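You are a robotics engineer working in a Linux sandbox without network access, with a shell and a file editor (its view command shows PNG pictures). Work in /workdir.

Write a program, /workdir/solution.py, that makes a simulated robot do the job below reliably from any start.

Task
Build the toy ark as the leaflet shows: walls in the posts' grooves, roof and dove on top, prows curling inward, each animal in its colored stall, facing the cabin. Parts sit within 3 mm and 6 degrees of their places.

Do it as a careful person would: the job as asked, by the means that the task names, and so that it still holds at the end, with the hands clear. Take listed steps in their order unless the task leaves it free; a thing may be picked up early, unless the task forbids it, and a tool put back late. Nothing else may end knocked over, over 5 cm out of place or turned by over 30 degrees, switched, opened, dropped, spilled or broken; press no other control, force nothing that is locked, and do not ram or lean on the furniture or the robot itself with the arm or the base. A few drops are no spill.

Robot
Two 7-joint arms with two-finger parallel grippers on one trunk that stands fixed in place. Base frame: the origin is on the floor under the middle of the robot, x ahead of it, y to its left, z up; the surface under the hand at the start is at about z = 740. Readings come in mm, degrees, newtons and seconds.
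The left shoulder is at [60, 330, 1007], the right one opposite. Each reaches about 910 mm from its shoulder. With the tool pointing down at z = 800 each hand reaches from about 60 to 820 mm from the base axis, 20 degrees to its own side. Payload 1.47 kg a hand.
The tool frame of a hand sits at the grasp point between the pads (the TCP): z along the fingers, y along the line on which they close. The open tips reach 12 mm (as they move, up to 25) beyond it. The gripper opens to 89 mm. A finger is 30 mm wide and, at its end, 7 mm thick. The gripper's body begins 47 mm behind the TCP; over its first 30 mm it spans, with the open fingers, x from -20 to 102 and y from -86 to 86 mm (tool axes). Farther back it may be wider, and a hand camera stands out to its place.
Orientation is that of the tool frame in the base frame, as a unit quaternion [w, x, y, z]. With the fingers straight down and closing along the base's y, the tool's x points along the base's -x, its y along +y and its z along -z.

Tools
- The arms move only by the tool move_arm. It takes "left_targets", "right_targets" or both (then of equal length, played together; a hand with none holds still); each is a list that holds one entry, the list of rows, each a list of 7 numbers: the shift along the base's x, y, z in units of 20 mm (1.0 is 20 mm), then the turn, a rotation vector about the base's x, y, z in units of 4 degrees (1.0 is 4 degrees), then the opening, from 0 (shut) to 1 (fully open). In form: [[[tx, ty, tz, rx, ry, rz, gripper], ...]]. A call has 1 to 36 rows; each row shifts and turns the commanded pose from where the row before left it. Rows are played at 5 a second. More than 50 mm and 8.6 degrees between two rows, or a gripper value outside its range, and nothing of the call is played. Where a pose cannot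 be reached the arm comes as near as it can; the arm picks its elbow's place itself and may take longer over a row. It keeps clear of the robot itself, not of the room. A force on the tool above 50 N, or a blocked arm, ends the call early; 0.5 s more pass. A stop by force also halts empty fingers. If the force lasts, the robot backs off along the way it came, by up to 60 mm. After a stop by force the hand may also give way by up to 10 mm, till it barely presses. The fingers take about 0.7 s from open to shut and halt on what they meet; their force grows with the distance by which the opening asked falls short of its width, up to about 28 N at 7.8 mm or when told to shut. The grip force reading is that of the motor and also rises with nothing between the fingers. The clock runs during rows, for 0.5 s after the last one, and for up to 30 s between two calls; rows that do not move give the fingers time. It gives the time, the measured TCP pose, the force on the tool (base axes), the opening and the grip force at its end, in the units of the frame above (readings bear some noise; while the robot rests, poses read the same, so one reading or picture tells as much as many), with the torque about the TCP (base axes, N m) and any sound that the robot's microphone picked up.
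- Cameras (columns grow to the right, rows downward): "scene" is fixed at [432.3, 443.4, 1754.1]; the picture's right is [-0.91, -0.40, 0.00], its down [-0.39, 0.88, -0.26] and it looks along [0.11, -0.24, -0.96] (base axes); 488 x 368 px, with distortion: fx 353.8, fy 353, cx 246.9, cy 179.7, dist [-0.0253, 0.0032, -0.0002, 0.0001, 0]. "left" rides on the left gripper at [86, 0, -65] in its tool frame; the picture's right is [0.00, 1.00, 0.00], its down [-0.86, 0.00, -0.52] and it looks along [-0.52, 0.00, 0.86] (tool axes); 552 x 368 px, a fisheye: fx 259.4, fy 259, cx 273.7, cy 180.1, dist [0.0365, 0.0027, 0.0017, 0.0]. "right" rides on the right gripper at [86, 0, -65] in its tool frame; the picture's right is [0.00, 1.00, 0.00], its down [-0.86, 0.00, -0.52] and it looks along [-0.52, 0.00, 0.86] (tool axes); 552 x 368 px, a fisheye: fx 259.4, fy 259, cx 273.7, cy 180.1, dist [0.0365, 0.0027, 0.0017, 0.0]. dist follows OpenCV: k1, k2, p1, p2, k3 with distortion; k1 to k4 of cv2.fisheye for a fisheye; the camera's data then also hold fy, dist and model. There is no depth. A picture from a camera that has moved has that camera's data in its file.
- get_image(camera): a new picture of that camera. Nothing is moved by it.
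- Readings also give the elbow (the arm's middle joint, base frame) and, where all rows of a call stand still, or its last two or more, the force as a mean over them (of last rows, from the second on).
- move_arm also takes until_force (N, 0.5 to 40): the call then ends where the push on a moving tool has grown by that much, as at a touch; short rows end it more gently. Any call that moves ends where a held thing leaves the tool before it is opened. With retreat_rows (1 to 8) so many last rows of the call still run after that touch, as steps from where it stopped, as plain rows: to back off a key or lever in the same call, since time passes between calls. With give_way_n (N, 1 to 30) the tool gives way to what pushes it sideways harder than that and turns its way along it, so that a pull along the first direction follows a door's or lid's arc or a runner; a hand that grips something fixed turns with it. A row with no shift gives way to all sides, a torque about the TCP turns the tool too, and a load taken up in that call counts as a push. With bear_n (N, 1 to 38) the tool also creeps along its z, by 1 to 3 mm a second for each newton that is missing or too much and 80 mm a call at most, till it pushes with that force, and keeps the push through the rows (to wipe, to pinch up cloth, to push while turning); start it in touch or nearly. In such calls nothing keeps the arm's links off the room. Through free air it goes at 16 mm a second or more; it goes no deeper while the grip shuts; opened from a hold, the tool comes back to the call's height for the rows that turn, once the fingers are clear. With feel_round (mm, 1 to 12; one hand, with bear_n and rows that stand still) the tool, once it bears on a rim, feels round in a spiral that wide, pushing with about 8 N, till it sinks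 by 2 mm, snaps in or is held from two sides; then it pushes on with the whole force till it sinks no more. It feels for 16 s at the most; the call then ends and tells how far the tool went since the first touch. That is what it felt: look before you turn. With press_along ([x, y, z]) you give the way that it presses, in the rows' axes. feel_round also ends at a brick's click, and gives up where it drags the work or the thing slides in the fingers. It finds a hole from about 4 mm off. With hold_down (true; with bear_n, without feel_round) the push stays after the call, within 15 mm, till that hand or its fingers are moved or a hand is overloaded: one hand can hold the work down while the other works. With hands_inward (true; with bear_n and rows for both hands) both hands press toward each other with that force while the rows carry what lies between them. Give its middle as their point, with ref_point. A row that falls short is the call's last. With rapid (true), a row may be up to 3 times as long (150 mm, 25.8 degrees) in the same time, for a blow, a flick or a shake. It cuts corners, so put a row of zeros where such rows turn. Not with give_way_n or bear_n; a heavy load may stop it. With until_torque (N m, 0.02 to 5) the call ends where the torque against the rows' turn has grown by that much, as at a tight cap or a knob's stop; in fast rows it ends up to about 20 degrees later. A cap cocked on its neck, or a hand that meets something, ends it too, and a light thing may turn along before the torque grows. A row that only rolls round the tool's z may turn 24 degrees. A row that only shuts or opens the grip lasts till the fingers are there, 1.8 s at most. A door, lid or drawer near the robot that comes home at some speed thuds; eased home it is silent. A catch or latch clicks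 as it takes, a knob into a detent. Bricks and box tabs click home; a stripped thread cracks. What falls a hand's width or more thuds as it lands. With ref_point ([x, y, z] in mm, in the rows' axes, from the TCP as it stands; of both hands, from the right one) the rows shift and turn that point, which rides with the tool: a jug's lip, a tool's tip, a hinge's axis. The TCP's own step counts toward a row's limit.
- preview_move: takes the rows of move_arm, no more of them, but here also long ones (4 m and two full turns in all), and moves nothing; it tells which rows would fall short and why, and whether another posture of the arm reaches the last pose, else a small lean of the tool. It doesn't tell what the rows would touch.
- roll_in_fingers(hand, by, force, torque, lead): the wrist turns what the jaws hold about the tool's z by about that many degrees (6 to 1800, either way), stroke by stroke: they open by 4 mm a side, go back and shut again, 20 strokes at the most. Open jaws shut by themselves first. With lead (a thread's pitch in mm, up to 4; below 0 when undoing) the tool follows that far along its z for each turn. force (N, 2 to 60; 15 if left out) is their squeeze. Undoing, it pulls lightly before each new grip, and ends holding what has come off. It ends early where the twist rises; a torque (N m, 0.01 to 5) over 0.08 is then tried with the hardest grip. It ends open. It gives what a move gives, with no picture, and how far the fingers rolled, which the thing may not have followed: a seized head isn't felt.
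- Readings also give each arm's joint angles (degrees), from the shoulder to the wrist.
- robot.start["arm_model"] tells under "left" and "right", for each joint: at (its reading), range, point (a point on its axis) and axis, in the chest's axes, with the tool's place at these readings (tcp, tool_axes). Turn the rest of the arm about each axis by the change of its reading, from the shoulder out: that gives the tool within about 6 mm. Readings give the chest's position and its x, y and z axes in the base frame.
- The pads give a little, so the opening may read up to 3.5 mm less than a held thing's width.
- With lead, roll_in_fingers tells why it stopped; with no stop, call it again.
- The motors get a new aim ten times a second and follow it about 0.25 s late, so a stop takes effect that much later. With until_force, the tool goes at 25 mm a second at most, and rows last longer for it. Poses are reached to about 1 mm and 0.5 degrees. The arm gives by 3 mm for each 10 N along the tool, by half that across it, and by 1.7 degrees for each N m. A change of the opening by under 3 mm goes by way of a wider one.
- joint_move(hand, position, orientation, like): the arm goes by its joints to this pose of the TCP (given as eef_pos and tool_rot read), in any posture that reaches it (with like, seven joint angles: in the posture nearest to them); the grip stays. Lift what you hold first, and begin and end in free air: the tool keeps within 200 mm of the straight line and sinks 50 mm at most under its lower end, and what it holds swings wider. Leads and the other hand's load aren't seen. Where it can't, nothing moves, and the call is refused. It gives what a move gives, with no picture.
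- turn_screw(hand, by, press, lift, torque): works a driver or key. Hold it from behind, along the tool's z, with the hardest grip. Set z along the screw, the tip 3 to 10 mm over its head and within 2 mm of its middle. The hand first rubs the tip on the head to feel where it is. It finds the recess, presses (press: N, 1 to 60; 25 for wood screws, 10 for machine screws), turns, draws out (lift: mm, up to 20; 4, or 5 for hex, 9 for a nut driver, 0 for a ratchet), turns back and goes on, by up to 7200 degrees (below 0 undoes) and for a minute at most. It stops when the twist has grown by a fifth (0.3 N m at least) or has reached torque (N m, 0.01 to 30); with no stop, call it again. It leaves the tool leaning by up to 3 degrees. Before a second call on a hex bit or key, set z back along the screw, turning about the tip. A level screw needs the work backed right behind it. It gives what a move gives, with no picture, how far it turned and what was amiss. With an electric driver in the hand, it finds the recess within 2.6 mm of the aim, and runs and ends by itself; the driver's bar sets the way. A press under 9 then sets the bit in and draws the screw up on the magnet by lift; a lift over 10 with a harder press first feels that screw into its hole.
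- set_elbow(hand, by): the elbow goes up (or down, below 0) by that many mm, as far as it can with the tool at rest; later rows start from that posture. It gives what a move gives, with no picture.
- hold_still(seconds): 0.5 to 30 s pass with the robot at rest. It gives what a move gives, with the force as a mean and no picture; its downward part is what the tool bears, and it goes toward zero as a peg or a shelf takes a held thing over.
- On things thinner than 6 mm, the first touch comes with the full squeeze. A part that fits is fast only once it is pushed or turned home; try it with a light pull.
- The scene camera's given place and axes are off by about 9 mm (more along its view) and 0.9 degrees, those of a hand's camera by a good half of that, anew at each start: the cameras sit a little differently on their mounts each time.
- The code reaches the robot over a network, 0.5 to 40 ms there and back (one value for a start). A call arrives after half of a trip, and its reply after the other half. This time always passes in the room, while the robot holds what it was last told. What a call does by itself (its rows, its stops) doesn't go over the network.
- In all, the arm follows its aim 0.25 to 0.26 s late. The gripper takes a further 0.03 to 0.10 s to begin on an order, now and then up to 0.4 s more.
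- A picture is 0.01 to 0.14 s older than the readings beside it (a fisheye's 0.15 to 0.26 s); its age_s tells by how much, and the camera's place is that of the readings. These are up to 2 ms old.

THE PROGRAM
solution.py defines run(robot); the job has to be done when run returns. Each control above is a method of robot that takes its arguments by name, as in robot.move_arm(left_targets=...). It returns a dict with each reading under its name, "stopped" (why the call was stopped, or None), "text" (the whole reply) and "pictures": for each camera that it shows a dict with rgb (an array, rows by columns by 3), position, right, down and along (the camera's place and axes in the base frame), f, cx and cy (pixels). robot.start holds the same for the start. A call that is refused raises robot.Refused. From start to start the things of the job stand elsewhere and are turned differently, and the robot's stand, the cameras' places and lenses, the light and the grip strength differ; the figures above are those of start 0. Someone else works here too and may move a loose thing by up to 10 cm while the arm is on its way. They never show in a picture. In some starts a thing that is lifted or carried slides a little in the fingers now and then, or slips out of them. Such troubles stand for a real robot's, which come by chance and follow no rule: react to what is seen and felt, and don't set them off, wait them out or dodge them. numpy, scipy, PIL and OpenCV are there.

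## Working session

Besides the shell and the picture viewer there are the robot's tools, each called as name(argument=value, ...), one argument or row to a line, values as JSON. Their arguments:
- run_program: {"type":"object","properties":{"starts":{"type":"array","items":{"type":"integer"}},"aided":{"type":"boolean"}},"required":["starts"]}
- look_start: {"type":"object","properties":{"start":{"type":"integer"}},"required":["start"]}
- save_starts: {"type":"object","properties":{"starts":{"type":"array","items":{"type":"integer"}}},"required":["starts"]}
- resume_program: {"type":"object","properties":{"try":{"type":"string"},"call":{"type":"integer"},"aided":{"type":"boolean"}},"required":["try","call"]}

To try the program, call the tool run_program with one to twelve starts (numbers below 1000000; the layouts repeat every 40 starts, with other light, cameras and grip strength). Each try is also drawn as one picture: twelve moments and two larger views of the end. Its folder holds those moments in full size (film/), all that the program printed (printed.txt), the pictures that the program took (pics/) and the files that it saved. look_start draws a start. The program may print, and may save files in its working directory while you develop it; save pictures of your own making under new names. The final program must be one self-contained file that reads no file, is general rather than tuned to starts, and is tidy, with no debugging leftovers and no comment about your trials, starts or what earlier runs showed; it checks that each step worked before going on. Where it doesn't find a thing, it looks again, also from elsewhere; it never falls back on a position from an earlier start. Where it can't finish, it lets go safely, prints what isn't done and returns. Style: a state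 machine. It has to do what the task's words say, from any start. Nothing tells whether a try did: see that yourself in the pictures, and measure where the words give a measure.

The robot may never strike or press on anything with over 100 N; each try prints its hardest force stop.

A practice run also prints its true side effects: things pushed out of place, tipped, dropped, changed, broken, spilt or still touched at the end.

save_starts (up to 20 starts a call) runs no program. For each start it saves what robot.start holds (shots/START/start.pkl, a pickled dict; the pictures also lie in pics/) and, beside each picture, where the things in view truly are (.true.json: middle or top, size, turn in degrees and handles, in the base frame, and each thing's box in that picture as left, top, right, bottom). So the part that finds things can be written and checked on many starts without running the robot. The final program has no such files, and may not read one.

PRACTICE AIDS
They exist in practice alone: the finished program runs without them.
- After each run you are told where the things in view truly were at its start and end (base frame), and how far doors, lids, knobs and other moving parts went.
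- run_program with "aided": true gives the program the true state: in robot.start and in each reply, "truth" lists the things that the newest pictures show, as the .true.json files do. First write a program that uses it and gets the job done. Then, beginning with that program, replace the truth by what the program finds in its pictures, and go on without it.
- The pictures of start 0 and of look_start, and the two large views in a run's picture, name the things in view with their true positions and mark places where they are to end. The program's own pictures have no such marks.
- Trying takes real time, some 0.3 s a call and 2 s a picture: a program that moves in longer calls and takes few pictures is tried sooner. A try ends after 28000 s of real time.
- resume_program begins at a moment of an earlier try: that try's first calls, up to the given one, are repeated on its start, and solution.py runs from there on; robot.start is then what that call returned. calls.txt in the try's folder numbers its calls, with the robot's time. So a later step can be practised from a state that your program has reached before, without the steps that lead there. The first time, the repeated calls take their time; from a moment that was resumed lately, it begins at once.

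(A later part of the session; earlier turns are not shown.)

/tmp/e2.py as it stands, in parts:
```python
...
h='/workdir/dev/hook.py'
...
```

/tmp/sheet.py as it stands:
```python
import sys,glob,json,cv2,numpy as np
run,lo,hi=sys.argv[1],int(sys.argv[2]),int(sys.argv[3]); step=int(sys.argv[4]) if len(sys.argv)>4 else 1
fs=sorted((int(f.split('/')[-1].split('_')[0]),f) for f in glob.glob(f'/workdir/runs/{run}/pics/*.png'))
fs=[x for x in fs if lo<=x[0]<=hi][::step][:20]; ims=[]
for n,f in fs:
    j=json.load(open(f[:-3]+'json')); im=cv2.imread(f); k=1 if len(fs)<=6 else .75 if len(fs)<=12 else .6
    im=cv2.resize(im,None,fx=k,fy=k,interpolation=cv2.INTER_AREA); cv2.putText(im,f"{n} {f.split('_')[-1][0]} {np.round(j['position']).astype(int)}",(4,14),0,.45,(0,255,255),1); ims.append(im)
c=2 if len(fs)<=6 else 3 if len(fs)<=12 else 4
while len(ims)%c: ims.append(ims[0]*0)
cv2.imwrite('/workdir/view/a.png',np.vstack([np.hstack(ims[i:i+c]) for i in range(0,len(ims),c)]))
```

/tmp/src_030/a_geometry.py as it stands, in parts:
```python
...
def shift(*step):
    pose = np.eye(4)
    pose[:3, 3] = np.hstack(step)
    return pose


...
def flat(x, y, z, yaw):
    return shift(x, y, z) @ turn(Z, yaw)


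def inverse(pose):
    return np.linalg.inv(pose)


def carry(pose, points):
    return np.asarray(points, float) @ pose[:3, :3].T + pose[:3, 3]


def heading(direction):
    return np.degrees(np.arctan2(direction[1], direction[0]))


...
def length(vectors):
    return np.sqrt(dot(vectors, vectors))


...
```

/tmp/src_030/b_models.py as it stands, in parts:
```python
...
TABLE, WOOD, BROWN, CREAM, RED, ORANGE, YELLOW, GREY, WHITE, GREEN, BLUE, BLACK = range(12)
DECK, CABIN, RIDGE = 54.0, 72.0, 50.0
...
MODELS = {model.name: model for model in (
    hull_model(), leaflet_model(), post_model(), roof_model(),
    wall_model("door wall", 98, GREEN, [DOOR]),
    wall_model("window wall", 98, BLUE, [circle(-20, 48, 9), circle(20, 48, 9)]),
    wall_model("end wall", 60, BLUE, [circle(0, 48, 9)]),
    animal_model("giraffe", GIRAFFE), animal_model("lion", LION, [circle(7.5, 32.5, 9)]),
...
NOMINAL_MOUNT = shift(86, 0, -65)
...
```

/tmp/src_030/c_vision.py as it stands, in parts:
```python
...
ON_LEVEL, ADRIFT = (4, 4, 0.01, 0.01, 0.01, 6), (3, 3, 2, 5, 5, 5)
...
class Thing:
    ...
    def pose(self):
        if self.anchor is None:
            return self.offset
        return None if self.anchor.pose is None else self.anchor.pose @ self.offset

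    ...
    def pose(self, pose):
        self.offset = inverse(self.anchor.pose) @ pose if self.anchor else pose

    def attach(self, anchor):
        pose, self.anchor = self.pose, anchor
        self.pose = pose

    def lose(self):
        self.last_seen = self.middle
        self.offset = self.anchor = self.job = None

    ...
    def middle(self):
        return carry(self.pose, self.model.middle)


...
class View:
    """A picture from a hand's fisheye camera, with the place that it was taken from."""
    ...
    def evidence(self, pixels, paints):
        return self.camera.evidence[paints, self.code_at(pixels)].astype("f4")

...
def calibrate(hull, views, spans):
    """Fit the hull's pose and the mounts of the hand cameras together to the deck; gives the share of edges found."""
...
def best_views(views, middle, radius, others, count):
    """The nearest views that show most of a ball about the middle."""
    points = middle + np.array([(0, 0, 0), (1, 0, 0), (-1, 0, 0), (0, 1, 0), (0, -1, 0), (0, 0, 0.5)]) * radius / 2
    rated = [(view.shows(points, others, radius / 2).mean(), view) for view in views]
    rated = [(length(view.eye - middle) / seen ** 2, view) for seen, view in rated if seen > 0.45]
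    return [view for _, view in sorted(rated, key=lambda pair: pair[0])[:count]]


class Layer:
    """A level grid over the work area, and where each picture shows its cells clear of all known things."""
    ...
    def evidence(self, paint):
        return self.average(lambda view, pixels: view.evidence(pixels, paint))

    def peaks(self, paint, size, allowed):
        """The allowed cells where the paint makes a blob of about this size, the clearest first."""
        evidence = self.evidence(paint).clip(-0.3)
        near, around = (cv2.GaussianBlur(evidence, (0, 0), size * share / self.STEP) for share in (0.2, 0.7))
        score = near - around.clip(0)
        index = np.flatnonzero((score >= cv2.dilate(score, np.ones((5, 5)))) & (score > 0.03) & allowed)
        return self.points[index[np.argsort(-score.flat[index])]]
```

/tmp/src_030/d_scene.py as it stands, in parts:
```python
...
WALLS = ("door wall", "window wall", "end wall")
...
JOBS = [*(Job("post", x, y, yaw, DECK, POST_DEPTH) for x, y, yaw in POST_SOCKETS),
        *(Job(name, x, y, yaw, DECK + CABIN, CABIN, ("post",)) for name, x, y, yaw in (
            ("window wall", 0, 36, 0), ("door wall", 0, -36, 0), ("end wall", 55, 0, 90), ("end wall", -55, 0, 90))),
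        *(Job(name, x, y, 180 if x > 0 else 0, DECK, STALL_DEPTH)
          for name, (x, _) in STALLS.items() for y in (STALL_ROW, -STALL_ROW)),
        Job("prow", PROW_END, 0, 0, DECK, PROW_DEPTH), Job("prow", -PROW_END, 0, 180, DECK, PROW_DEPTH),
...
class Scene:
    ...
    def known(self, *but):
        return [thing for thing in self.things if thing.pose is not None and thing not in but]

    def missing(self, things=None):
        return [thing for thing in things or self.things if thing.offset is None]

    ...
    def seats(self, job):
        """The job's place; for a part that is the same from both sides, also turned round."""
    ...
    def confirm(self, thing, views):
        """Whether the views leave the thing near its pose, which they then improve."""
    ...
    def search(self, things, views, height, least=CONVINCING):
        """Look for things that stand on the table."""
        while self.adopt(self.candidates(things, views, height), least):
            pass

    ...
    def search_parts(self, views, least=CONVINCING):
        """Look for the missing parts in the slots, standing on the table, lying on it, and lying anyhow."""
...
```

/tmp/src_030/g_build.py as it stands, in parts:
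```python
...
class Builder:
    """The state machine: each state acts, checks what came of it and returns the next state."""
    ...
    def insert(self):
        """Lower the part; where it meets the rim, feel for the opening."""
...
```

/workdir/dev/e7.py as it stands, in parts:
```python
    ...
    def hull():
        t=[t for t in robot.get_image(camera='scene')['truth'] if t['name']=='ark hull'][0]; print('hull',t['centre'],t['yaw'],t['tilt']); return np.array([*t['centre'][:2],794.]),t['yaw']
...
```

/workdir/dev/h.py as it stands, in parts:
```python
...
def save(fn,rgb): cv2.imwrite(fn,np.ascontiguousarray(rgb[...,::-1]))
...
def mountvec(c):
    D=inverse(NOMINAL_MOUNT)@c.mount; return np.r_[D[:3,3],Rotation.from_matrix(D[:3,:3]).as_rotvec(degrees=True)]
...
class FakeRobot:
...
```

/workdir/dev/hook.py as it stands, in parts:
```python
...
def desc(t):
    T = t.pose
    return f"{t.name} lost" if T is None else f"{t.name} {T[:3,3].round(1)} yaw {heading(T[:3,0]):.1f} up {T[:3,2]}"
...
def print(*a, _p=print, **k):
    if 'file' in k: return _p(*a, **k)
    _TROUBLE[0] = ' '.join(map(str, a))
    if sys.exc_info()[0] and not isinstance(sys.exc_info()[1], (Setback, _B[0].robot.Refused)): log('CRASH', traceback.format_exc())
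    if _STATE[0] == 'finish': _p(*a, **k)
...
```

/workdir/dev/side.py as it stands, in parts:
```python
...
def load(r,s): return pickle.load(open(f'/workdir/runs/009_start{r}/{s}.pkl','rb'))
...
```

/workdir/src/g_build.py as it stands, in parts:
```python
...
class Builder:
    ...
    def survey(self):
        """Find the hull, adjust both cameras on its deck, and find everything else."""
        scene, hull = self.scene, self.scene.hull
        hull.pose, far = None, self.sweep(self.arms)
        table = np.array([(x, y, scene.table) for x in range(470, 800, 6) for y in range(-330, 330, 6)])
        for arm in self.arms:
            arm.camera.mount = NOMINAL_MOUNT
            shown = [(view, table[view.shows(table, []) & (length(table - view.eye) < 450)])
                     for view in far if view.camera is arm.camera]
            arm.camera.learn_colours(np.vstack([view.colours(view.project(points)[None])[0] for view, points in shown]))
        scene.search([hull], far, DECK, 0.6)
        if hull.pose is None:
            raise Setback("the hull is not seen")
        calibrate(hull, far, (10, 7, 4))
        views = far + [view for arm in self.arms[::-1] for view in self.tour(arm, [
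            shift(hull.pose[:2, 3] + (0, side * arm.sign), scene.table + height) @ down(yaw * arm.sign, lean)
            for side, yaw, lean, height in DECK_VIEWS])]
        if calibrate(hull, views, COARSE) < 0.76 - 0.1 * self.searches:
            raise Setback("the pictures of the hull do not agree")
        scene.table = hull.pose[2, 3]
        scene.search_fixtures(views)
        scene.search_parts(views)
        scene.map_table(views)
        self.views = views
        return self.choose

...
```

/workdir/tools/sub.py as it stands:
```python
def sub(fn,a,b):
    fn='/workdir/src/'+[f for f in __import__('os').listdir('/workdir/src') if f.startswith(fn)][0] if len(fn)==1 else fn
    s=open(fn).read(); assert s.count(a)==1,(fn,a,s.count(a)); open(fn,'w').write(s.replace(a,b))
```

View /workdir/view/a.png

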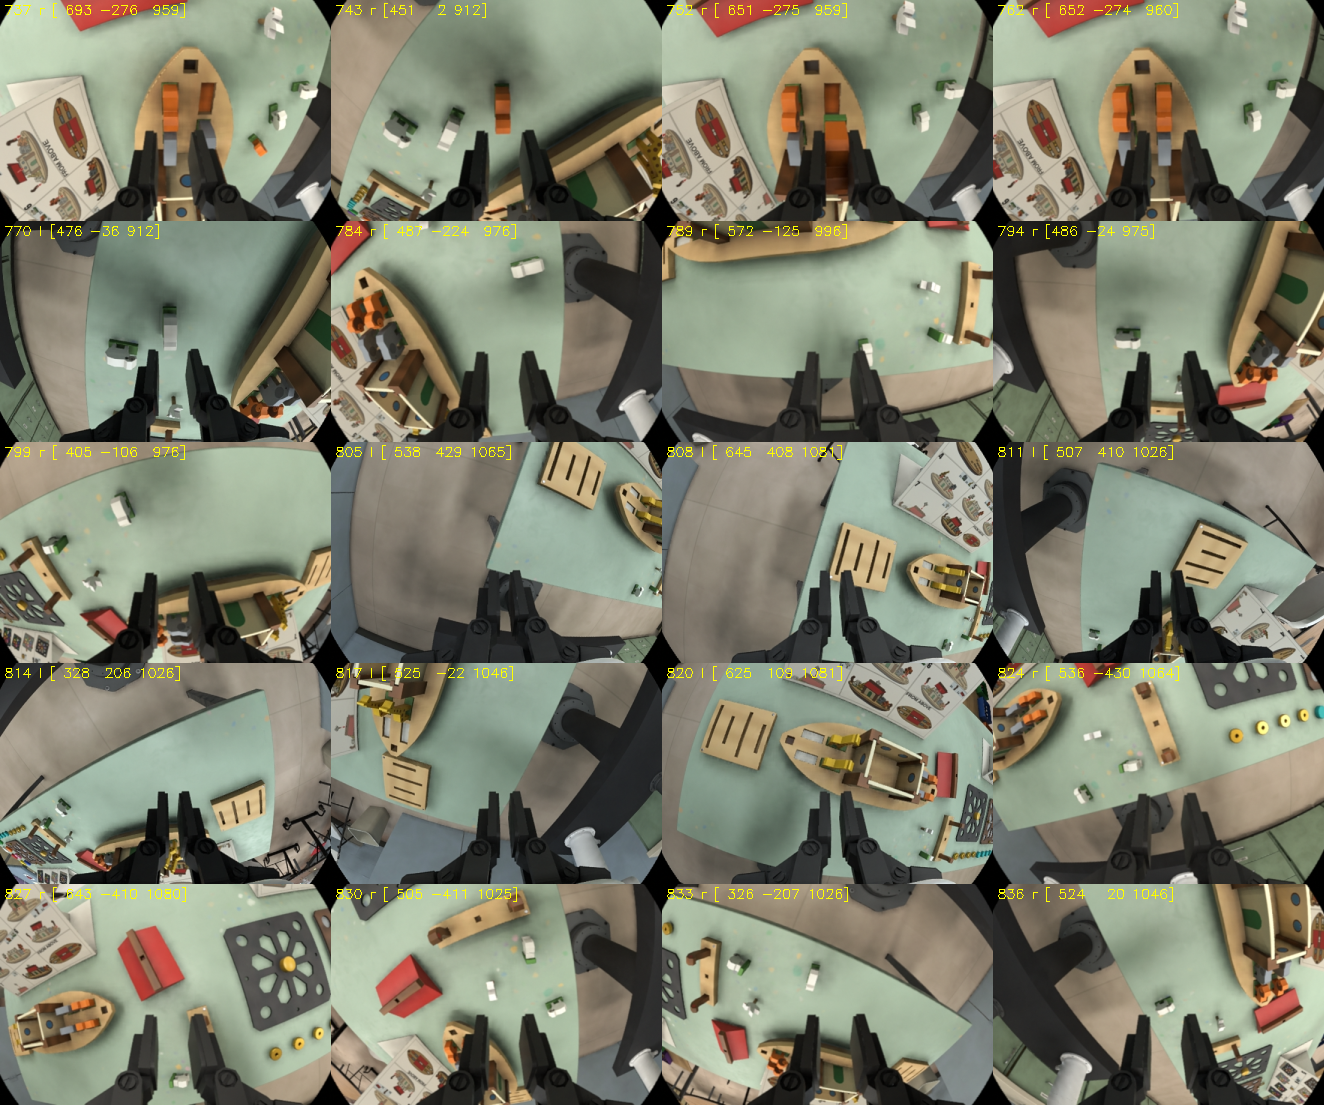

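```bash
cd /workdir && cat dev/h.py | head -60; cat > dev/p.py <<'EOF'
# offline access to the pictures of a run of the final program
import os,sys,json
os.environ["OMP_NUM_THREADS"]=os.environ["OPENBLAS_NUM_THREADS"]="1"
exec(open('/workdir/dev/h.py').read())
class Pics:
    def __init__(s,name):
        s.dir=f'/workdir/runs/{name}'; s.files=dict(sorted((int(f.split('/')[-1].split('_')[0]),f) for f in glob.glob(s.dir+'/pics/*.png') if 'scene' not in f and not f.split('/')[-1].startswith('000')))
        s.b=Builder(FakeRobot(int(name.split('start')[1])%40)); s.S=s.b.scene; s.ids=list(s.files)
    def view(s,n,w=30):
        f=s.files[n]; j=json.load(open(f[:-3]+'json')); P=shift(j['position']); P[:3,:3]=Rotation.from_matrix(np.array([j['right'],j['down'],j['along']]).T).as_matrix()
        j['rgb']=cv2.imread(f)[...,::-1]; arm=s.b.arms['right' in f.split('/')[-1]]
        v=View(j,P@inverse(NOMINAL_MOUNT),w,arm.camera); v.call=n; return v
    def views(s,lo,hi,w=30): return [s.view(n,w) for n in s.ids if lo<=n<=hi]
    def survey(s):
        fn='/tmp/surv_'+s.dir.split('/')[-1]+'.pkl'; S=s.S
        if not os.path.exists(fn):
            V=[s.view(n,89) for n in s.ids[:20]]; it=iter([V[12:16],V[16:]])
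            s.b.sweep=lambda arms:V[:12]; s.b.tour=lambda arm,poses:next(it); s.b.survey()
            pickle.dump(([t.offset for t in S.things],S.table,S.tabletop,S.bare,[vars(a.camera) for a in s.b.arms]),open(fn,'wb'))
        offs,S.table,S.tabletop,S.bare,cams=pickle.load(open(fn,'rb'))
        for t,o in zip(S.things,offs): t.offset=o
        for a,c in zip(s.b.arms,cams): vars(a.camera).update(c)
        S.rack.model=MODELS['rack']
    def seat(s,*names):
        S=s.S
        for job in JOBS:
            if job.name in names:
                p=next(p for p in S.parts if p.name==job.name and not p.job); p.anchor=None; p.pose=S.seats(job)[0].pose; p.job=job; p.attach(S.hull)
EOF
python - <<'EOF'
import cv2,numpy as np
R='/workdir/runs/030_start104/pics/'
def crop(n,x,y): return cv2.resize(cv2.imread(R+n+'.png')[max(y-40,0):max(y-40,0)+80,x-40:x+40],None,fx=4,fy=4,interpolation=cv2.INTER_CUBIC)
cv2.imwrite('/workdir/view/a.png',np.hstack([crop('789_right',463,190),crop('824_right',230,172),crop('830_right',330,108),crop('833_right',128,132)]))
EOF
```

```text
import sys,pickle,time,json,glob,os
import numpy as np
np.set_printoptions(precision=2, suppress=True, linewidth=170)
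for f in sorted(glob.glob('/workdir/src/*.py')): exec(compile(open(f).read(),f,'exec'))
class Cam(Camera):
    def __init__(s,c=None): s.mount=NOMINAL_MOUNT@nudge(np.array(c if c is not None else [0.]*6))
CAL={35:{'left':[-4.22,-1.88,-0.59,-0.05,0.17,0.68],'right':[-3.77,-6.02,-3.12,-0.25,0.21,0.01]},26:{'left':[1.56,-0.22,-12.15,0.21,0.44,0.06],'right':[2.02,0.88,14.48,-0.25,-0.23,-0.17]}}
def TT(p,R):
    T=shift(p); T[:3,:3]=R; return T
def loadviews(run,cams=None):
    V=[]
    for side in('left','right'):
        fn=f'/workdir/runs/{run}/{side}.pkl'
        if not os.path.exists(fn): continue
        cam=cams[side] if cams else Cam()
        for e in pickle.load(open(fn,'rb')):
            v=View(e['pic'],TT(e['p'],e['R']),e['w'],cam); v.tag=e['tag']; v.side=side; v.e=e; V.append(v)
    return V
def save(fn,rgb): cv2.imwrite(fn,np.ascontiguousarray(rgb[...,::-1]))
def hcat(ims):
    h=max(i.shape[0] for i in ims); return np.hstack([np.pad(i,((0,h-i.shape[0]),(0,3),(0,0))) for i in ims])
def tile(ims,cols):
    rows=[hcat(ims[i:i+cols]) for i in range(0,len(ims),cols)]; w=max(r.shape[1] for r in rows)
    return np.vstack([np.pad(r,((0,3),(0,w-r.shape[1]),(0,0))) for r in rows])
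def overlay(v,things,s=2,crop=None,size=None,gam=.8,others=None):
    x0,y0,x1,y1=0,0,*v.size
    if crop is not None:
        uv=v.project(carry(crop.pose,crop.model.cloud)); c=(uv.min(0)+uv.max(0))/2; r=(uv.max(0)-uv.min(0)).max()/2+8
        x0,y0=np.maximum(c-r,0).astype(int); x1,y1=np.minimum(c+r,v.size).astype(int)
        if x1-x0<5 or y1-y0<5: return np.zeros((10,10,3),'u1')
        s=size/(2*r)
    im=cv2.resize((255*(v.rgb[y0:y1,x0:x1]/255.)**gam).astype('u1'),None,fx=s,fy=s,interpolation=cv2.INTER_CUBIC)
    for t in things:
        if t.pose is None: continue
        P=carry(t.pose,t.model.edges[:,0]); ok=v.shows(P,[x for x in (others or things) if x.pose is not None],.6)
        for u in (v.project(P[ok])+.5-[x0,y0])*s-.5: cv2.circle(im,tuple((u*16).astype(int)),10 if s<3 else 18,(255,0,255),-1,cv2.LINE_AA,4)
    return im
def mountvec(c):
    D=inverse(NOMINAL_MOUNT)@c.mount; return np.r_[D[:3,3],Rotation.from_matrix(D[:3,:3]).as_rotvec(degrees=True)]
NAMES={'ark hull':'hull','grooved post':'post','ark roof':'roof','curled prow':'prow'}
def truth_thing(t):
    n=NAMES.get(t['name'],t['name'].replace('wooden ',''))
    if n not in MODELS: return None
    th=Thing(n); m=th.model.middle
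    th.pose=flat(*t['centre'],t['yaw'])@shift(-m)
    if t['tilt']<3: th.pose[2,3]=t['foot_top_z'][0]
    th.tilt=t['tilt']; return th
def truth_of(start): return [x for x in map(truth_thing,json.load(open(f'/workdir/shots/{start%40}/pics/000_scene.true.json'))['things']) if x]
def desc(t):
    T=t.pose; return f"{t.name} {T[:3,3]} yaw {heading(T[:3,0]):.1f} up {T[:3,2]}"
def runcams(st):
    c,H=pickle.load(open('/workdir/dev/cal.pkl','rb'))[st]; return {k:Cam(v) for k,v in c.items()},H
def rays_of(v,uv):
    m=(np.asarray(uv,float)-v.centre)/v.focal; d=length(m)+1e-9; t=d.copy()
    for _ in range(8): t=d/np.polyval(v.lens,t*t)
    return np.c_[m*(np.sin(t)/d)[:,None],np.cos(t)]@v.pose[:3,:3].T
RUNS={35:['006_start35','010_start35'],26:['006_start26','010_start26'],**{s:[f'012_start{s}'] for s in (0,1,3,7,11,22,30,32)}}

def learn(V):
    P=np.array([(x,y,740.) for x in range(470,800,6) for y in range(-330,330,6)])
```

View /workdir/view/a.png

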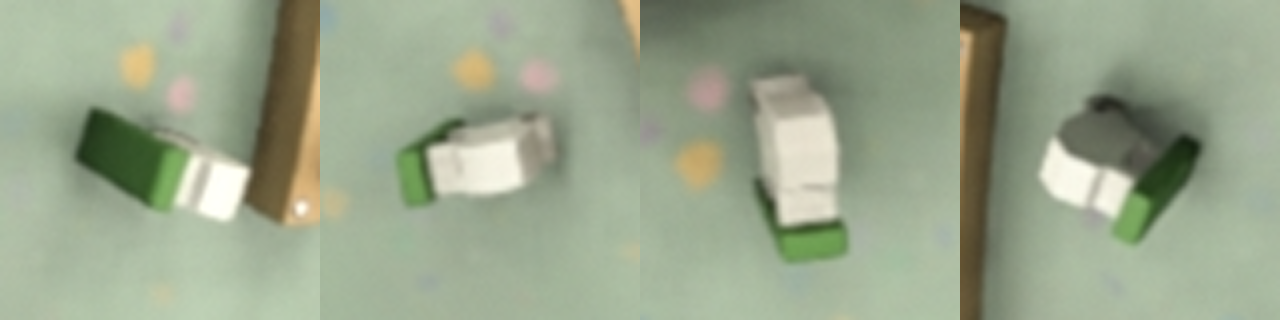

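```bash
cd /workdir && cat > /tmp/s104.py <<'EOF'
import sys; sys.path.insert(0,'/workdir/dev')
from p import *
R=Pics('030_start104'); R.survey(); S=R.S
S.hull.pose=flat(679,-39,S.table,-91); V=R.views(784,799); 
R.seat('post',*WALLS,'elephant','giraffe','lion'); print(S.confirm(S.hull,V),desc(S.hull),[x.name for x in S.missing()])
sh=min((p for p in S.parts if p.name=='sheep'),key=lambda p:length(p.middle[:2]-(506,-124))); sh.lose(); sh.last_seen=np.array([490,-125,950.])
for r in MODELS['sheep'].rests: print(r[2,:3].round(2),end=' ')
_j=Scene.judge
def judge(self,name,pose,*a,**k):
    r=_j(self,name,pose,*a,**k); print('   judge',carry(pose,MODELS[name].middle).round(),pose[2,:3].round(1),'->',round(r[0],2),r[1].middle.round()); return r
Scene.judge=judge
for lo,hi,least in((784,799,1.26),(784,839,1.13),(784,878,1.0)):
    V=R.views(lo,hi); print('search',len(V))
    for h in (8,28): print(h,Layer(V,S.table+h,S.known()).peaks(WHITE,MODELS['sheep'].radius,S.tabletop)[:6,:2].tolist())
    S.search_parts(V,least); print([x.name for x in S.missing()],S.suspect)
    if not S.missing(): print(desc(sh)); break
EOF
time python /tmp/s104.py
```

```text
Traceback (most recent call last):
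  File "/tmp/s104.py", line 3, in <module>
    R=Pics('030_start104'); R.survey(); S=R.S
                            ~~~~~~~~^^
  File "/workdir/dev/p.py", line 18, in survey
    s.b.sweep=lambda arms:V[:12]; s.b.tour=lambda arm,poses:next(it); s.b.survey()
                                                                      ~~~~~~~~~~^^
  File "/workdir/src/g_build.py", line 109, in survey
    raise Setback("the hull is not seen")
p.Setback: the hull is not seen

real	0m6.571s
user	0m5.700s
sys	0m0.373s
```

```bash
cd /workdir && ls runs/030_start104/pics | grep png | sort -n | head -30 | tr '\n' ' '; cat runs/030_start104/pics/$(ls runs/030_start104/pics | grep json | sort -n | head -5 | tail -1); grep -n "class FakeRobot" -A8 dev/h.py
```

```text
000_left.png 000_right.png 000_scene.png 005_left.png 008_left.png 012_left.png 015_left.png 019_left.png 023_left.png 028_right.png 031_right.png 035_right.png 038_right.png 042_right.png 046_right.png 051_right.png 057_right.png 063_right.png 069_right.png 077_left.png 083_left.png 089_left.png 095_left.png 104_right.png 117_right.png 122_right.png 128_right.png 133_right.png 140_right.png 151_right.png {"position": [674.9, 379.8, 1083.7], "right": [-0.0021, -1.0, 0.003], "down": [-0.9979, 0.0019, -0.0647], "along": [0.0647, -0.0031, -0.9979], "f": 259.4, "cx": 273.7, "cy": 180.1, "fy": 259.0, "dist": [0.0365, 0.0027, 0.0017, 0.0], "model": "fisheye", "age_s": 0.235}100:class FakeRobot:
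101-    def __init__(s,st): s.start=pickle.load(open(f'/workdir/shots/{st%40}/start.pkl','rb'))
102-def load_scene(st):
103-    th,c=pickle.load(open(f'/workdir/dev/scene{st}.pkl','rb')); cams={k:Cam(v) for k,v in c.items()}
104-    V=sum([loadviews(r,cams) for r in RUNS[st]],[]); learn(V); S=Scene()
105-    for n,p in th: [t for t in S.missing() if t.name==n][0].pose=p
106-    S.rack.model=MODELS['rack']; S.table=S.hull.pose[2,3]
107-    if os.path.exists(f'/workdir/dev/top{st}.pkl'): S.tabletop=pickle.load(open(f'/workdir/dev/top{st}.pkl','rb'))
108-    return S,V
```

```bash
cd /workdir && cat > /tmp/dbg.py <<'EOF'
import sys; sys.path.insert(0,'/workdir/dev')
from p import *
R=Pics('030_start104'); print(R.ids[:22]); V=[R.view(n,89) for n in R.ids[:12]]
for v in V: print(v.call,v.tool[:3,3].round(),v.rgb.shape,v.focal,v.lens)
EOF
python /tmp/dbg.py
```

```text
[5, 8, 12, 15, 19, 23, 28, 31, 35, 38, 42, 46, 51, 57, 63, 69, 77, 83, 89, 95, 104, 117]
5 [501. 399. 981.] (368, 552, 3) [259.4 259. ] [0.   0.   0.   0.04 1.  ]
8 [641. 380. 981.] (368, 552, 3) [259.4 259. ] [0.   0.   0.   0.04 1.  ]
12 [561. 330. 961.] (368, 552, 3) [259.4 259. ] [0.   0.   0.   0.04 1.  ]
15 [431. 170. 961.] (368, 552, 3) [259.4 259. ] [0.   0.   0.   0.04 1.  ]
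19 [521.  59. 980.] (368, 552, 3) [259.4 259. ] [0.   0.   0.   0.04 1.  ]
23 [621.  80. 981.] (368, 552, 3) [259.4 259. ] [0.   0.   0.   0.04 1.  ]
28 [ 500. -401.  980.] (368, 552, 3) [259.4 259. ] [0.   0.   0.   0.04 1.  ]
31 [ 640. -380.  981.] (368, 552, 3) [259.4 259. ] [0.   0.   0.   0.04 1.  ]
35 [ 559. -331.  960.] (368, 552, 3) [259.4 259. ] [0.   0.   0.   0.04 1.  ]
38 [ 429. -170.  960.] (368, 552, 3) [259.4 259. ] [0.   0.   0.   0.04 1.  ]
42 [520. -60. 981.] (368, 552, 3) [259.4 259. ] [0.   0.   0.   0.04 1.  ]
46 [620. -80. 981.] (368, 552, 3) [259.4 259. ] [0.   0.   0.   0.04 1.  ]
```

```bash
cd /workdir && cat >> /tmp/dbg.py <<'EOF'
_j=Scene.judge
def judge(self,name,pose,*a,**k):
    r=_j(self,name,pose,*a,**k); print('   judge',name,carry(pose,MODELS[name].middle).round(),heading(pose[:3,0]),'->',round(r[0],2),r[1].middle.round()); return r
Scene.judge=judge
try: R.survey()
except Exception as e: print(e)
print(Layer(V,794,[]).peaks(WOOD,200,R.S.tabletop)[:5])
ims=[np.hstack([v.rgb,np.dstack([(127+127*v.camera.evidence[k][v.codes].astype('f4')).astype('u1') for k in (WOOD,TABLE,WHITE)])]) for v in (V[5],V[11])]
save('/workdir/view/a.png',np.vstack(ims))
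EOF
python /tmp/dbg.py | tail -12
```

```text
35 [ 559. -331.  960.] (368, 552, 3) [259.4 259. ] [0.   0.   0.   0.04 1.  ]
38 [ 429. -170.  960.] (368, 552, 3) [259.4 259. ] [0.   0.   0.   0.04 1.  ]
42 [520. -60. 981.] (368, 552, 3) [259.4 259. ] [0.   0.   0.   0.04 1.  ]
46 [620. -80. 981.] (368, 552, 3) [259.4 259. ] [0.   0.   0.   0.04 1.  ]
   judge hull [720. -42. 767.] -87.372375 -> 0.59 [722. -43. 767.]
   judge hull [699. 183. 767.] -76.57941875000003 -> 0.26 [697. 182. 767.]
the hull is not seen
[[720. -40. 794.]
 [665. 265. 794.]
 [380. 455. 794.]
 [855. 490. 794.]
 [965. 115. 794.]]
```

View /workdir/view/a.png

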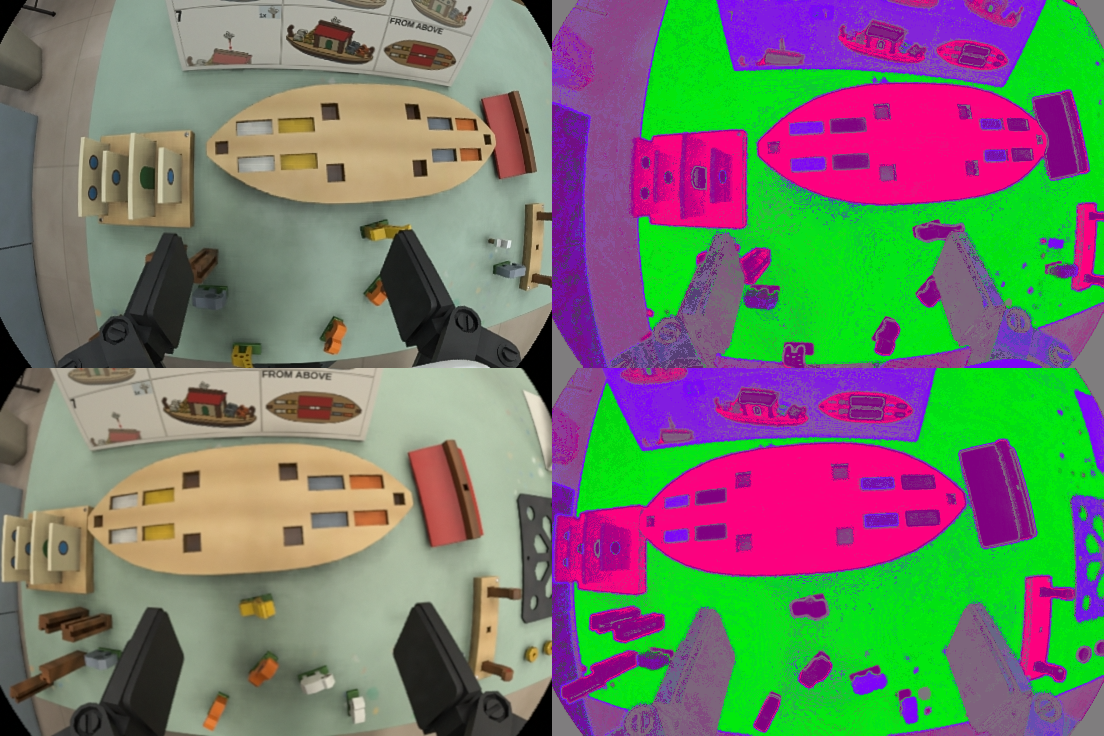

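```bash
cd /workdir && cat > /tmp/hm.py <<'EOF'
import sys; sys.path.insert(0,'/workdir/dev')
from p import *
import p
_c=Scene.candidates
def cand(self,things,*a,**k):
    r=_c(self,things,*a,**k)
    if r and things[0].name in('hull','full rack','holder'): print(things[0].name,[round(float(m),2) for m,_ in sorted(r,key=lambda x:-x[0])][:3],end=' ')
    return r
Scene.candidates=cand
_k=p.calibrate
def cal(*a): r=_k(*a); print('cal',round(r,2),end=' '); return r
p.calibrate=cal
_a=Scene.adopt
def adopt(self,rated,least):
    miss=self.missing(); r=_a(self,rated,least)
    for t in miss:
        if t.pose is not None and t in self.parts: M.append((round(float(max(m for m,x in rated if x.pose is t.pose)),2),t.name))
    return r
Scene.adopt=adopt
for st in sys.argv[1:]:
    M=[]; R=Pics(st); print(st,end=' '); R.survey(); print(sorted(M)[:3],[x.name for x in R.S.missing()],[mountvec(a.camera)[:3].round(0).tolist() for a in R.b.arms],flush=True)
EOF
python - <<'EOF'
exec(open('/workdir/tools/sub.py').read())
sub('g','''        scene.search([hull], far, DECK, 0.6)
''','''        scene.search([hull], far, DECK, 0.3)
''')
EOF
(python /tmp/hm.py 030_start10{0,1,2,3,4,5} > /tmp/o1 2>&1 &  python /tmp/hm.py 030_start1{06,07,08,09,10,11} > /tmp/o2 2>&1; wait); cat /tmp/o1 /tmp/o2
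```

```text
030_start100 hull [0.82, 0.41, 0.35] cal 0.97 cal 0.92 full rack [1.75, 1.58] holder [1.62] [(1.29, 'elephant'), (1.35, 'lion'), (1.36, 'elephant')] [] [[6.0, 0.0, 3.0], [-2.0, 3.0, -9.0]]
030_start101 hull [1.04, 0.49] cal 0.95 cal 0.9 full rack [1.8, 1.77] holder [1.58] [(1.24, 'elephant'), (1.35, 'lion'), (1.37, 'door wall')] [] [[0.0, 4.0, 3.0], [1.0, 2.0, 10.0]]
030_start102 hull [0.99, 0.22] cal 0.8 cal 0.91 full rack [1.57, 0.83] holder [1.62] [(1.27, 'elephant'), (1.34, 'sheep'), (1.37, 'lion')] [] [[-4.0, 9.0, 7.0], [-8.0, 4.0, -4.0]]
030_start103 hull [1.31, 0.26] cal 0.94 cal 0.89 full rack [1.72, 0.63] holder [1.56] [(1.25, 'lion'), (1.31, 'elephant'), (1.38, 'lion')] [] [[-1.0, 0.0, -0.0], [3.0, -3.0, 1.0]]
030_start104 hull [0.59, 0.26] cal 0.92 cal 0.87 full rack [1.65, 1.65, 0.69] holder [1.56] [(1.16, 'elephant'), (1.28, 'sheep'), (1.3, 'giraffe')] [] [[-7.0, 1.0, 3.0], [-5.0, 1.0, 16.0]]
030_start105 hull [0.72, 0.41] cal 0.91 cal 0.87 full rack [1.74, 1.71] holder [1.48] [(1.16, 'dove'), (1.28, 'elephant'), (1.29, 'giraffe')] [] [[3.0, -3.0, -2.0], [-2.0, -4.0, 4.0]]
030_start106 hull [1.09, 0.47] cal 0.94 cal 0.88 full rack [1.77, 1.69] holder [1.49] [(1.28, 'elephant'), (1.31, 'post'), (1.32, 'elephant')] [] [[4.0, 3.0, 3.0], [-6.0, -1.0, -6.0]]
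030_start107 hull [0.91, 0.46] cal 0.96 cal 0.9 full rack [1.75, 1.72] holder [1.56] [(1.26, 'lion'), (1.27, 'elephant'), (1.27, 'lion')] [] [[2.0, -2.0, -3.0], [2.0, 0.0, -7.0]]
030_start108 hull [0.98, 0.35] cal 0.9 cal 0.88 full rack [1.67, 1.63] holder [1.59, 1.59] [(1.25, 'lion'), (1.26, 'elephant'), (1.28, 'giraffe')] [] [[-3.0, 2.0, 4.0], [1.0, -1.0, -0.0]]
030_start109 hull [0.97, 0.37, 0.28] cal 0.95 cal 0.89 full rack [1.78, 1.76] holder [1.56] [(1.17, 'elephant'), (1.32, 'elephant'), (1.34, 'end wall')] [] [[-6.0, -5.0, 2.0], [1.0, 1.0, -8.0]]
030_start110 hull [1.06, 0.5, 0.36] cal 0.95 cal 0.91 full rack [1.74, 1.72] holder [1.45] [(1.29, 'elephant'), (1.3, 'door wall'), (1.31, 'window wall')] [] [[-1.0, 1.0, 8.0], [-1.0, 1.0, 2.0]]
030_start111 hull [1.16] cal 0.96 cal 0.91 full rack [1.65, 1.64] holder [1.53] [(1.35, 'lion'), (1.39, 'lion'), (1.4, 'sheep')] [] [[3.0, -0.0, -0.0], [3.0, 6.0, 5.0]]
```

```bash
cd /workdir && python - <<'EOF'
exec(open('/workdir/tools/sub.py').read())
sub('g','''        calibrate(hull, far, (10, 7, 4))
''','''        calibrate(hull, far, (10, 7, 4))
        hull.pose = scene.judge("hull", hull.pose, best_views(far, hull.middle, 100, [], 6), [], ON_LEVEL)[1].pose
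''')
EOF
time python /tmp/s104.py
```

```text
True hull [677.98 -39.56 740.93] yaw -91.4 up [-0. -0.  1.] []
[0. 0. 1.] [ 0.    1.   -0.03] [ 0.   -1.   -0.03] [ 0.2   0.   -0.98] [ 1.    0.   -0.06] [ 0.76  0.   -0.65] [-1.    0.    0.05] [-0.88  0.   -0.47] search 4
8 [[550.0, -510.0], [730.0, -510.0], [615.0, -510.0], [705.0, -510.0], [655.0, -525.0], [395.0, 255.0]]
28 [[485.0, -330.0], [540.0, -470.0], [710.0, -475.0], [595.0, -475.0], [630.0, -485.0], [715.0, -515.0]]
   judge [ 484. -321.  760.] [0. 0. 1.] -> 0.56 [ 485. -320.  760.]
   judge [ 485. -320.  760.] [0. 0. 1.] -> 0.66 [ 485. -320.  760.]
   judge [ 544. -517.  762.] [ 0.8  0.  -0.6] -> 0.01 [ 542. -518.  762.]
   judge [ 542. -508.  761.] [-1.  0.  0.] -> 0.29 [ 544. -513.  761.]
   judge [ 546. -520.  759.] [ 0.2  0.  -1. ] -> 0.0 [ 544. -516.  759.]
   judge [ 544. -516.  762.] [ 0.8  0.  -0.6] -> 0.15 [ 541. -517.  762.]
   judge [ 724. -520.  749.] [ 0.  1. -0.] -> 0.31 [ 725. -519.  749.]
   judge [ 724. -520.  749.] [ 0. -1. -0.] -> 0.3 [ 726. -520.  749.]
   judge [ 732. -518.  749.] [ 0. -1. -0.] -> 0.53 [ 732. -518.  749.]
   judge [ 725. -516.  749.] [ 0. -1. -0.] -> 0.3 [ 727. -515.  749.]
   judge [ 612. -519.  749.] [ 0. -1. -0.] -> 0.38 [ 614. -520.  749.]
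   judge [ 616. -514.  761.] [-1.  0.  0.] -> 0.26 [ 617. -514.  761.]
   judge [ 610. -520.  749.] [ 0.  1. -0.] -> 0.13 [ 612. -518.  749.]
   judge [ 618. -518.  749.] [ 0. -1. -0.] -> 0.43 [ 619. -521.  749.]
   judge [ 712. -520.  749.] [ 0. -1. -0.] -> 0.14 [ 713. -524.  749.]
   judge [ 699. -510.  761.] [-1.  0.  0.] -> 0.33 [ 700. -514.  761.]
   judge [ 702. -517.  761.] [-1.  0.  0.] -> 0.28 [ 703. -519.  761.]
   judge [ 705. -515.  762.] [ 0.8  0.  -0.6] -> 0.11 [ 703. -517.  762.]
['sheep'] None
search 16
8 [[550.0, -510.0], [745.0, -515.0], [860.0, 210.0], [615.0, -515.0], [880.0, -200.0], [550.0, -555.0]]
28 [[485.0, -330.0], [715.0, -505.0], [570.0, -505.0], [865.0, 215.0], [625.0, -505.0], [675.0, -505.0]]
   judge [ 486. -326.  760.] [0. 0. 1.] -> 0.67 [ 485. -325.  760.]
   judge [ 709. -510.  760.] [0. 0. 1.] -> 0.17 [ 710. -509.  760.]
   judge [ 579. -509.  760.] [0. 0. 1.] -> 0.23 [ 578. -507.  760.]
   judge [871. 207. 760.] [0. 0. 1.] -> 0.32 [869. 209. 760.]
   judge [ 485. -320.  760.] [0. 0. 1.] -> 0.71 [ 485. -320.  760.]
   judge [ 550. -518.  764.] [-0.9  0.  -0.5] -> 0.12 [ 549. -515.  764.]
   judge [ 558. -509.  761.] [-1.  0.  0.] -> 0.15 [ 557. -507.  761.]
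   judge [ 548. -518.  764.] [-0.9  0.  -0.5] -> 0.14 [ 546. -515.  764.]
   judge [ 547. -520.  761.] [ 1.   0.  -0.1] -> 0.17 [ 546. -516.  761.]
   judge [ 735. -523.  749.] [ 0. -1. -0.] -> 0.12 [ 736. -521.  749.]
   judge [ 737. -523.  749.] [ 0. -1. -0.] -> 0.13 [ 737. -524.  749.]
   judge [ 736. -521.  749.] [ 0. -1. -0.] -> 0.19 [ 736. -520.  749.]
   judge [864. 201. 762.] [ 0.8  0.  -0.6] -> 0.4 [866. 202. 762.]
   judge [866. 205. 764.] [-0.9  0.  -0.5] -> 0.15 [864. 204. 764.]
   judge [870. 205. 764.] [-0.9  0.  -0.5] -> 0.31 [865. 202. 764.]
   judge [858. 203. 762.] [ 0.8  0.  -0.6] -> 0.04 [855. 202. 762.]
   judge [ 612. -511.  761.] [-1.  0.  0.] -> 0.21 [ 613. -511.  761.]
   judge [ 616. -523.  749.] [ 0. -1. -0.] -> 0.14 [ 616. -523.  749.]
   judge [ 618. -521.  749.] [ 0. -1. -0.] -> 0.26 [ 619. -520.  749.]
   judge [ 605. -523.  749.] [ 0. -1. -0.] -> 0.05 [ 606. -521.  749.]
   judge [ 706. -126.  815.] [-1.  0.  0.] -> 0.43 [ 706. -125.  815.]
   judge [ 708. -121.  803.] [ 0. -1. -0.] -> 0.41 [ 709. -120.  803.]
   judge [ 712. -125.  818.] [-0.9  0.  -0.5] -> 0.22 [ 712. -124.  818.]
   judge [ 653. -153.  815.] [-1.  0.  0.] -> 0.69 [ 654. -151.  815.]
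   judge [ 653. -152.  815.] [-1.  0.  0.] -> 0.71 [ 654. -151.  815.]
   judge [ 661. -152.  815.] [ 1.   0.  -0.1] -> 0.39 [ 661. -153.  815.]
   judge [ 659. -152.  818.] [-0.9  0.  -0.5] -> 0.62 [ 657. -152.  818.]
['sheep'] None
search 28
8 [[550.0, -515.0], [745.0, -515.0], [860.0, 210.0], [875.0, -200.0], [620.0, -515.0], [750.0, -555.0]]
28 [[485.0, -330.0], [715.0, -505.0], [565.0, -505.0], [865.0, 220.0], [865.0, -210.0], [625.0, -505.0]]
   judge [ 485. -320.  760.] [0. 0. 1.] -> 0.92 [ 486. -320.  760.]
   judge [ 712. -510.  760.] [0. 0. 1.] -> 0.3 [ 716. -509.  760.]
   judge [ 573. -508.  760.] [0. 0. 1.] -> 0.22 [ 573. -506.  760.]
   judge [868. 210. 760.] [0. 0. 1.] -> 0.4 [870. 210. 760.]
   judge [ 485. -320.  760.] [0. 0. 1.] -> 0.73 [ 486. -320.  760.]
   judge [ 549. -523.  764.] [-0.9  0.  -0.5] -> -0.03 [ 552. -523.  764.]
   judge [ 548. -522.  764.] [-0.9  0.  -0.5] -> -0.03 [ 552. -522.  764.]
   judge [ 557. -510.  761.] [-1.  0.  0.] -> 0.29 [ 555. -508.  761.]
   judge [ 560. -510.  761.] [ 1.   0.  -0.1] -> 0.26 [ 558. -508.  761.]
   judge [ 735. -521.  749.] [ 0. -1. -0.] -> 0.17 [ 736. -520.  749.]
   judge [ 735. -520.  749.] [ 0. -1. -0.] -> 0.09 [ 735. -520.  749.]
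   judge [ 736. -520.  749.] [ 0. -1. -0.] -> 0.16 [ 737. -518.  749.]
   judge [ 736. -524.  749.] [ 0.  1. -0.] -> 0.1 [ 736. -521.  749.]
   judge [868. 201. 762.] [ 0.8  0.  -0.6] -> 0.36 [867. 203. 762.]
   judge [870. 204. 762.] [ 0.8  0.  -0.6] -> 0.36 [867. 205. 762.]
   judge [865. 202. 764.] [-0.9  0.  -0.5] -> 0.11 [864. 200. 764.]
   judge [869. 200. 761.] [ 1.   0.  -0.1] -> 0.16 [865. 201. 761.]
   judge [ 878. -197.  764.] [-0.9  0.  -0.5] -> 0.41 [ 877. -197.  764.]
   judge [ 880. -196.  764.] [-0.9  0.  -0.5] -> 0.35 [ 879. -198.  764.]
   judge [ 885. -201.  762.] [ 0.8  0.  -0.6] -> 0.16 [ 884. -201.  762.]
   judge [ 883. -198.  762.] [ 0.8  0.  -0.6] -> 0.1 [ 882. -201.  762.]
   judge [659. 110. 818.] [-0.9  0.  -0.5] -> 0.41 [659. 110. 818.]
   judge [659. 105. 803.] [ 0. -1. -0.] -> 0.5 [658. 105. 803.]
   judge [655. 100. 815.] [ 1.   0.  -0.1] -> 0.47 [656. 100. 815.]
   judge [655. 102. 815.] [ 1.   0.  -0.1] -> 0.46 [657. 102. 815.]
   judge [698. 104. 803.] [ 0. -1. -0.] -> 0.42 [699. 102. 803.]
   judge [698. 105. 803.] [ 0. -1. -0.] -> 0.41 [699. 106. 803.]
   judge [691. 100. 815.] [ 1.   0.  -0.1] -> 0.38 [694. 100. 815.]
   judge [691.  98. 815.] [ 1.   0.  -0.1] -> 0.38 [693.  97. 815.]
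   judge [ 706. -122.  815.] [-1.  0.  0.] -> 0.42 [ 706. -122.  815.]
   judge [ 712. -123.  818.] [-0.9  0.  -0.5] -> 0.28 [ 711. -123.  818.]
   judge [ 713. -122.  818.] [-0.9  0.  -0.5] -> 0.2 [ 712. -121.  818.]
   judge [ 708. -121.  803.] [ 0. -1. -0.] -> 0.5 [ 708. -119.  803.]
['sheep'] [ 485.63 -320.23  759.93]
real	1m16.423s
user	1m13.936s
sys	0m1.792s
```

```bash
cd /workdir && ls runs/030_start110/pics | grep png | sort -n | sed 's/.png//; s/_\(.\).*/\1/' | tr '\n' ' '; python /tmp/sheet.py 030_start110 575 740
```

```text
000l 000r 000s 005l 008l 012l 015l 019l 022l 027r 030r 034r 037r 041r 044r 049r 055r 061r 067r 075l 081l 087l 093l 100l 113l 118l 124l 130l 137l 147l 159l 165l 176l 186l 192l 205l 214r 219r 223r 231l 241l 248l 258l 279r 283r 288r 295l 305l 311l 321l 331l 337l 347l 356l 363l 373l 382l 388l 398l 407l 414l 423l 433l 439l 448l 458l 464l 474l 483l 490r 500r 509r 516l 526l 536l 541l 546l 552l 558l 565l 571l 576l 581l 585l 588l 591l 594l 598l 601l 605r 608r 611r 614r 617r 620r 625l 630l 636l 641l 645l 648l 651l 655l 658l 661l 665r 668r 671r 674r 677r 680r 687l 696l 706l 712l 722l 731l 737l 746l 758l 764l 773l 782l 789r 799r 808r 814r 823r 832r 839r 850r 861l 865l 869l 875r 885r 892l 897l 902l 907l 913r 918r 923r 928r 
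```

View /workdir/view/a.png

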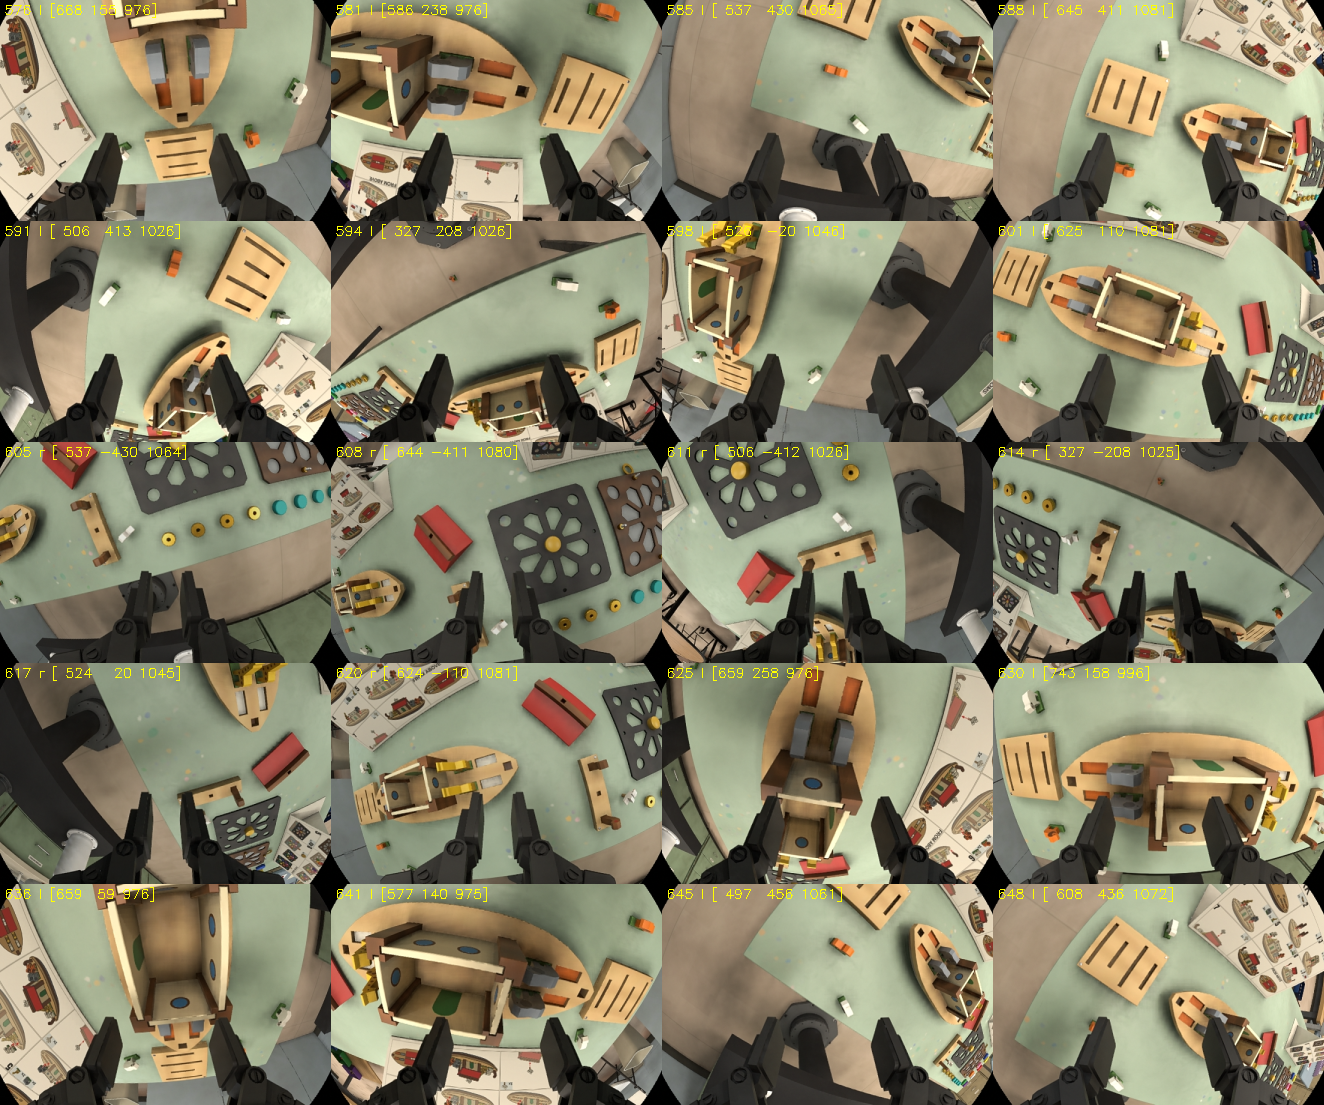

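```bash
cd /workdir && python /tmp/sheet.py 030_start110 520 571; awk '$1>=478 && $1<=535{printf "%s:%s:%s ",$1,$2,substr($4,1,5)}' runs/030_start110/calls.txt
```

```text
478:828.6:move_ 479:830.5:joint 480:831.2:joint 481:832.2:hold_ 482:833.2:move_ 483:834.2:hold_ 484:837.9:joint 485:840.2:move_ 486:841.3:hold_ 487:841.3:get_i 488:842.2:move_ 489:844.7:joint 490:847.2:move_ 491:848.2:hold_ 492:848.2:get_i 493:849.2:move_ 494:852.0:joint 495:854.5:move_ 496:855.5:hold_ 497:855.5:get_i 498:856.6:move_ 499:858.7:joint 500:861.0:move_ 501:862.1:hold_ 502:862.1:get_i 503:876.4:move_ 504:882.3:joint 505:885.6:move_ 506:886.9:move_ 507:887.9:hold_ 508:888.0:get_i 509:889.0:hold_ 510:892.2:move_ 511:893.2:hold_ 512:894.9:joint 513:897.5:move_ 514:898.5:hold_ 515:898.5:get_i 516:899.6:move_ 517:902.2:joint 518:904.7:move_ 519:905.7:hold_ 520:905.7:get_i 521:906.8:move_ 522:909.5:joint 523:912.0:move_ 524:913.0:hold_ 525:913.0:get_i 526:914.0:move_ 527:916.0:joint 528:918.4:move_ 529:919.4:hold_ 530:919.4:get_i 531:936.0:move_ 532:940.0:joint 533:941.0:hold_ 534:941.0:get_i 535:942.4:joint 
```

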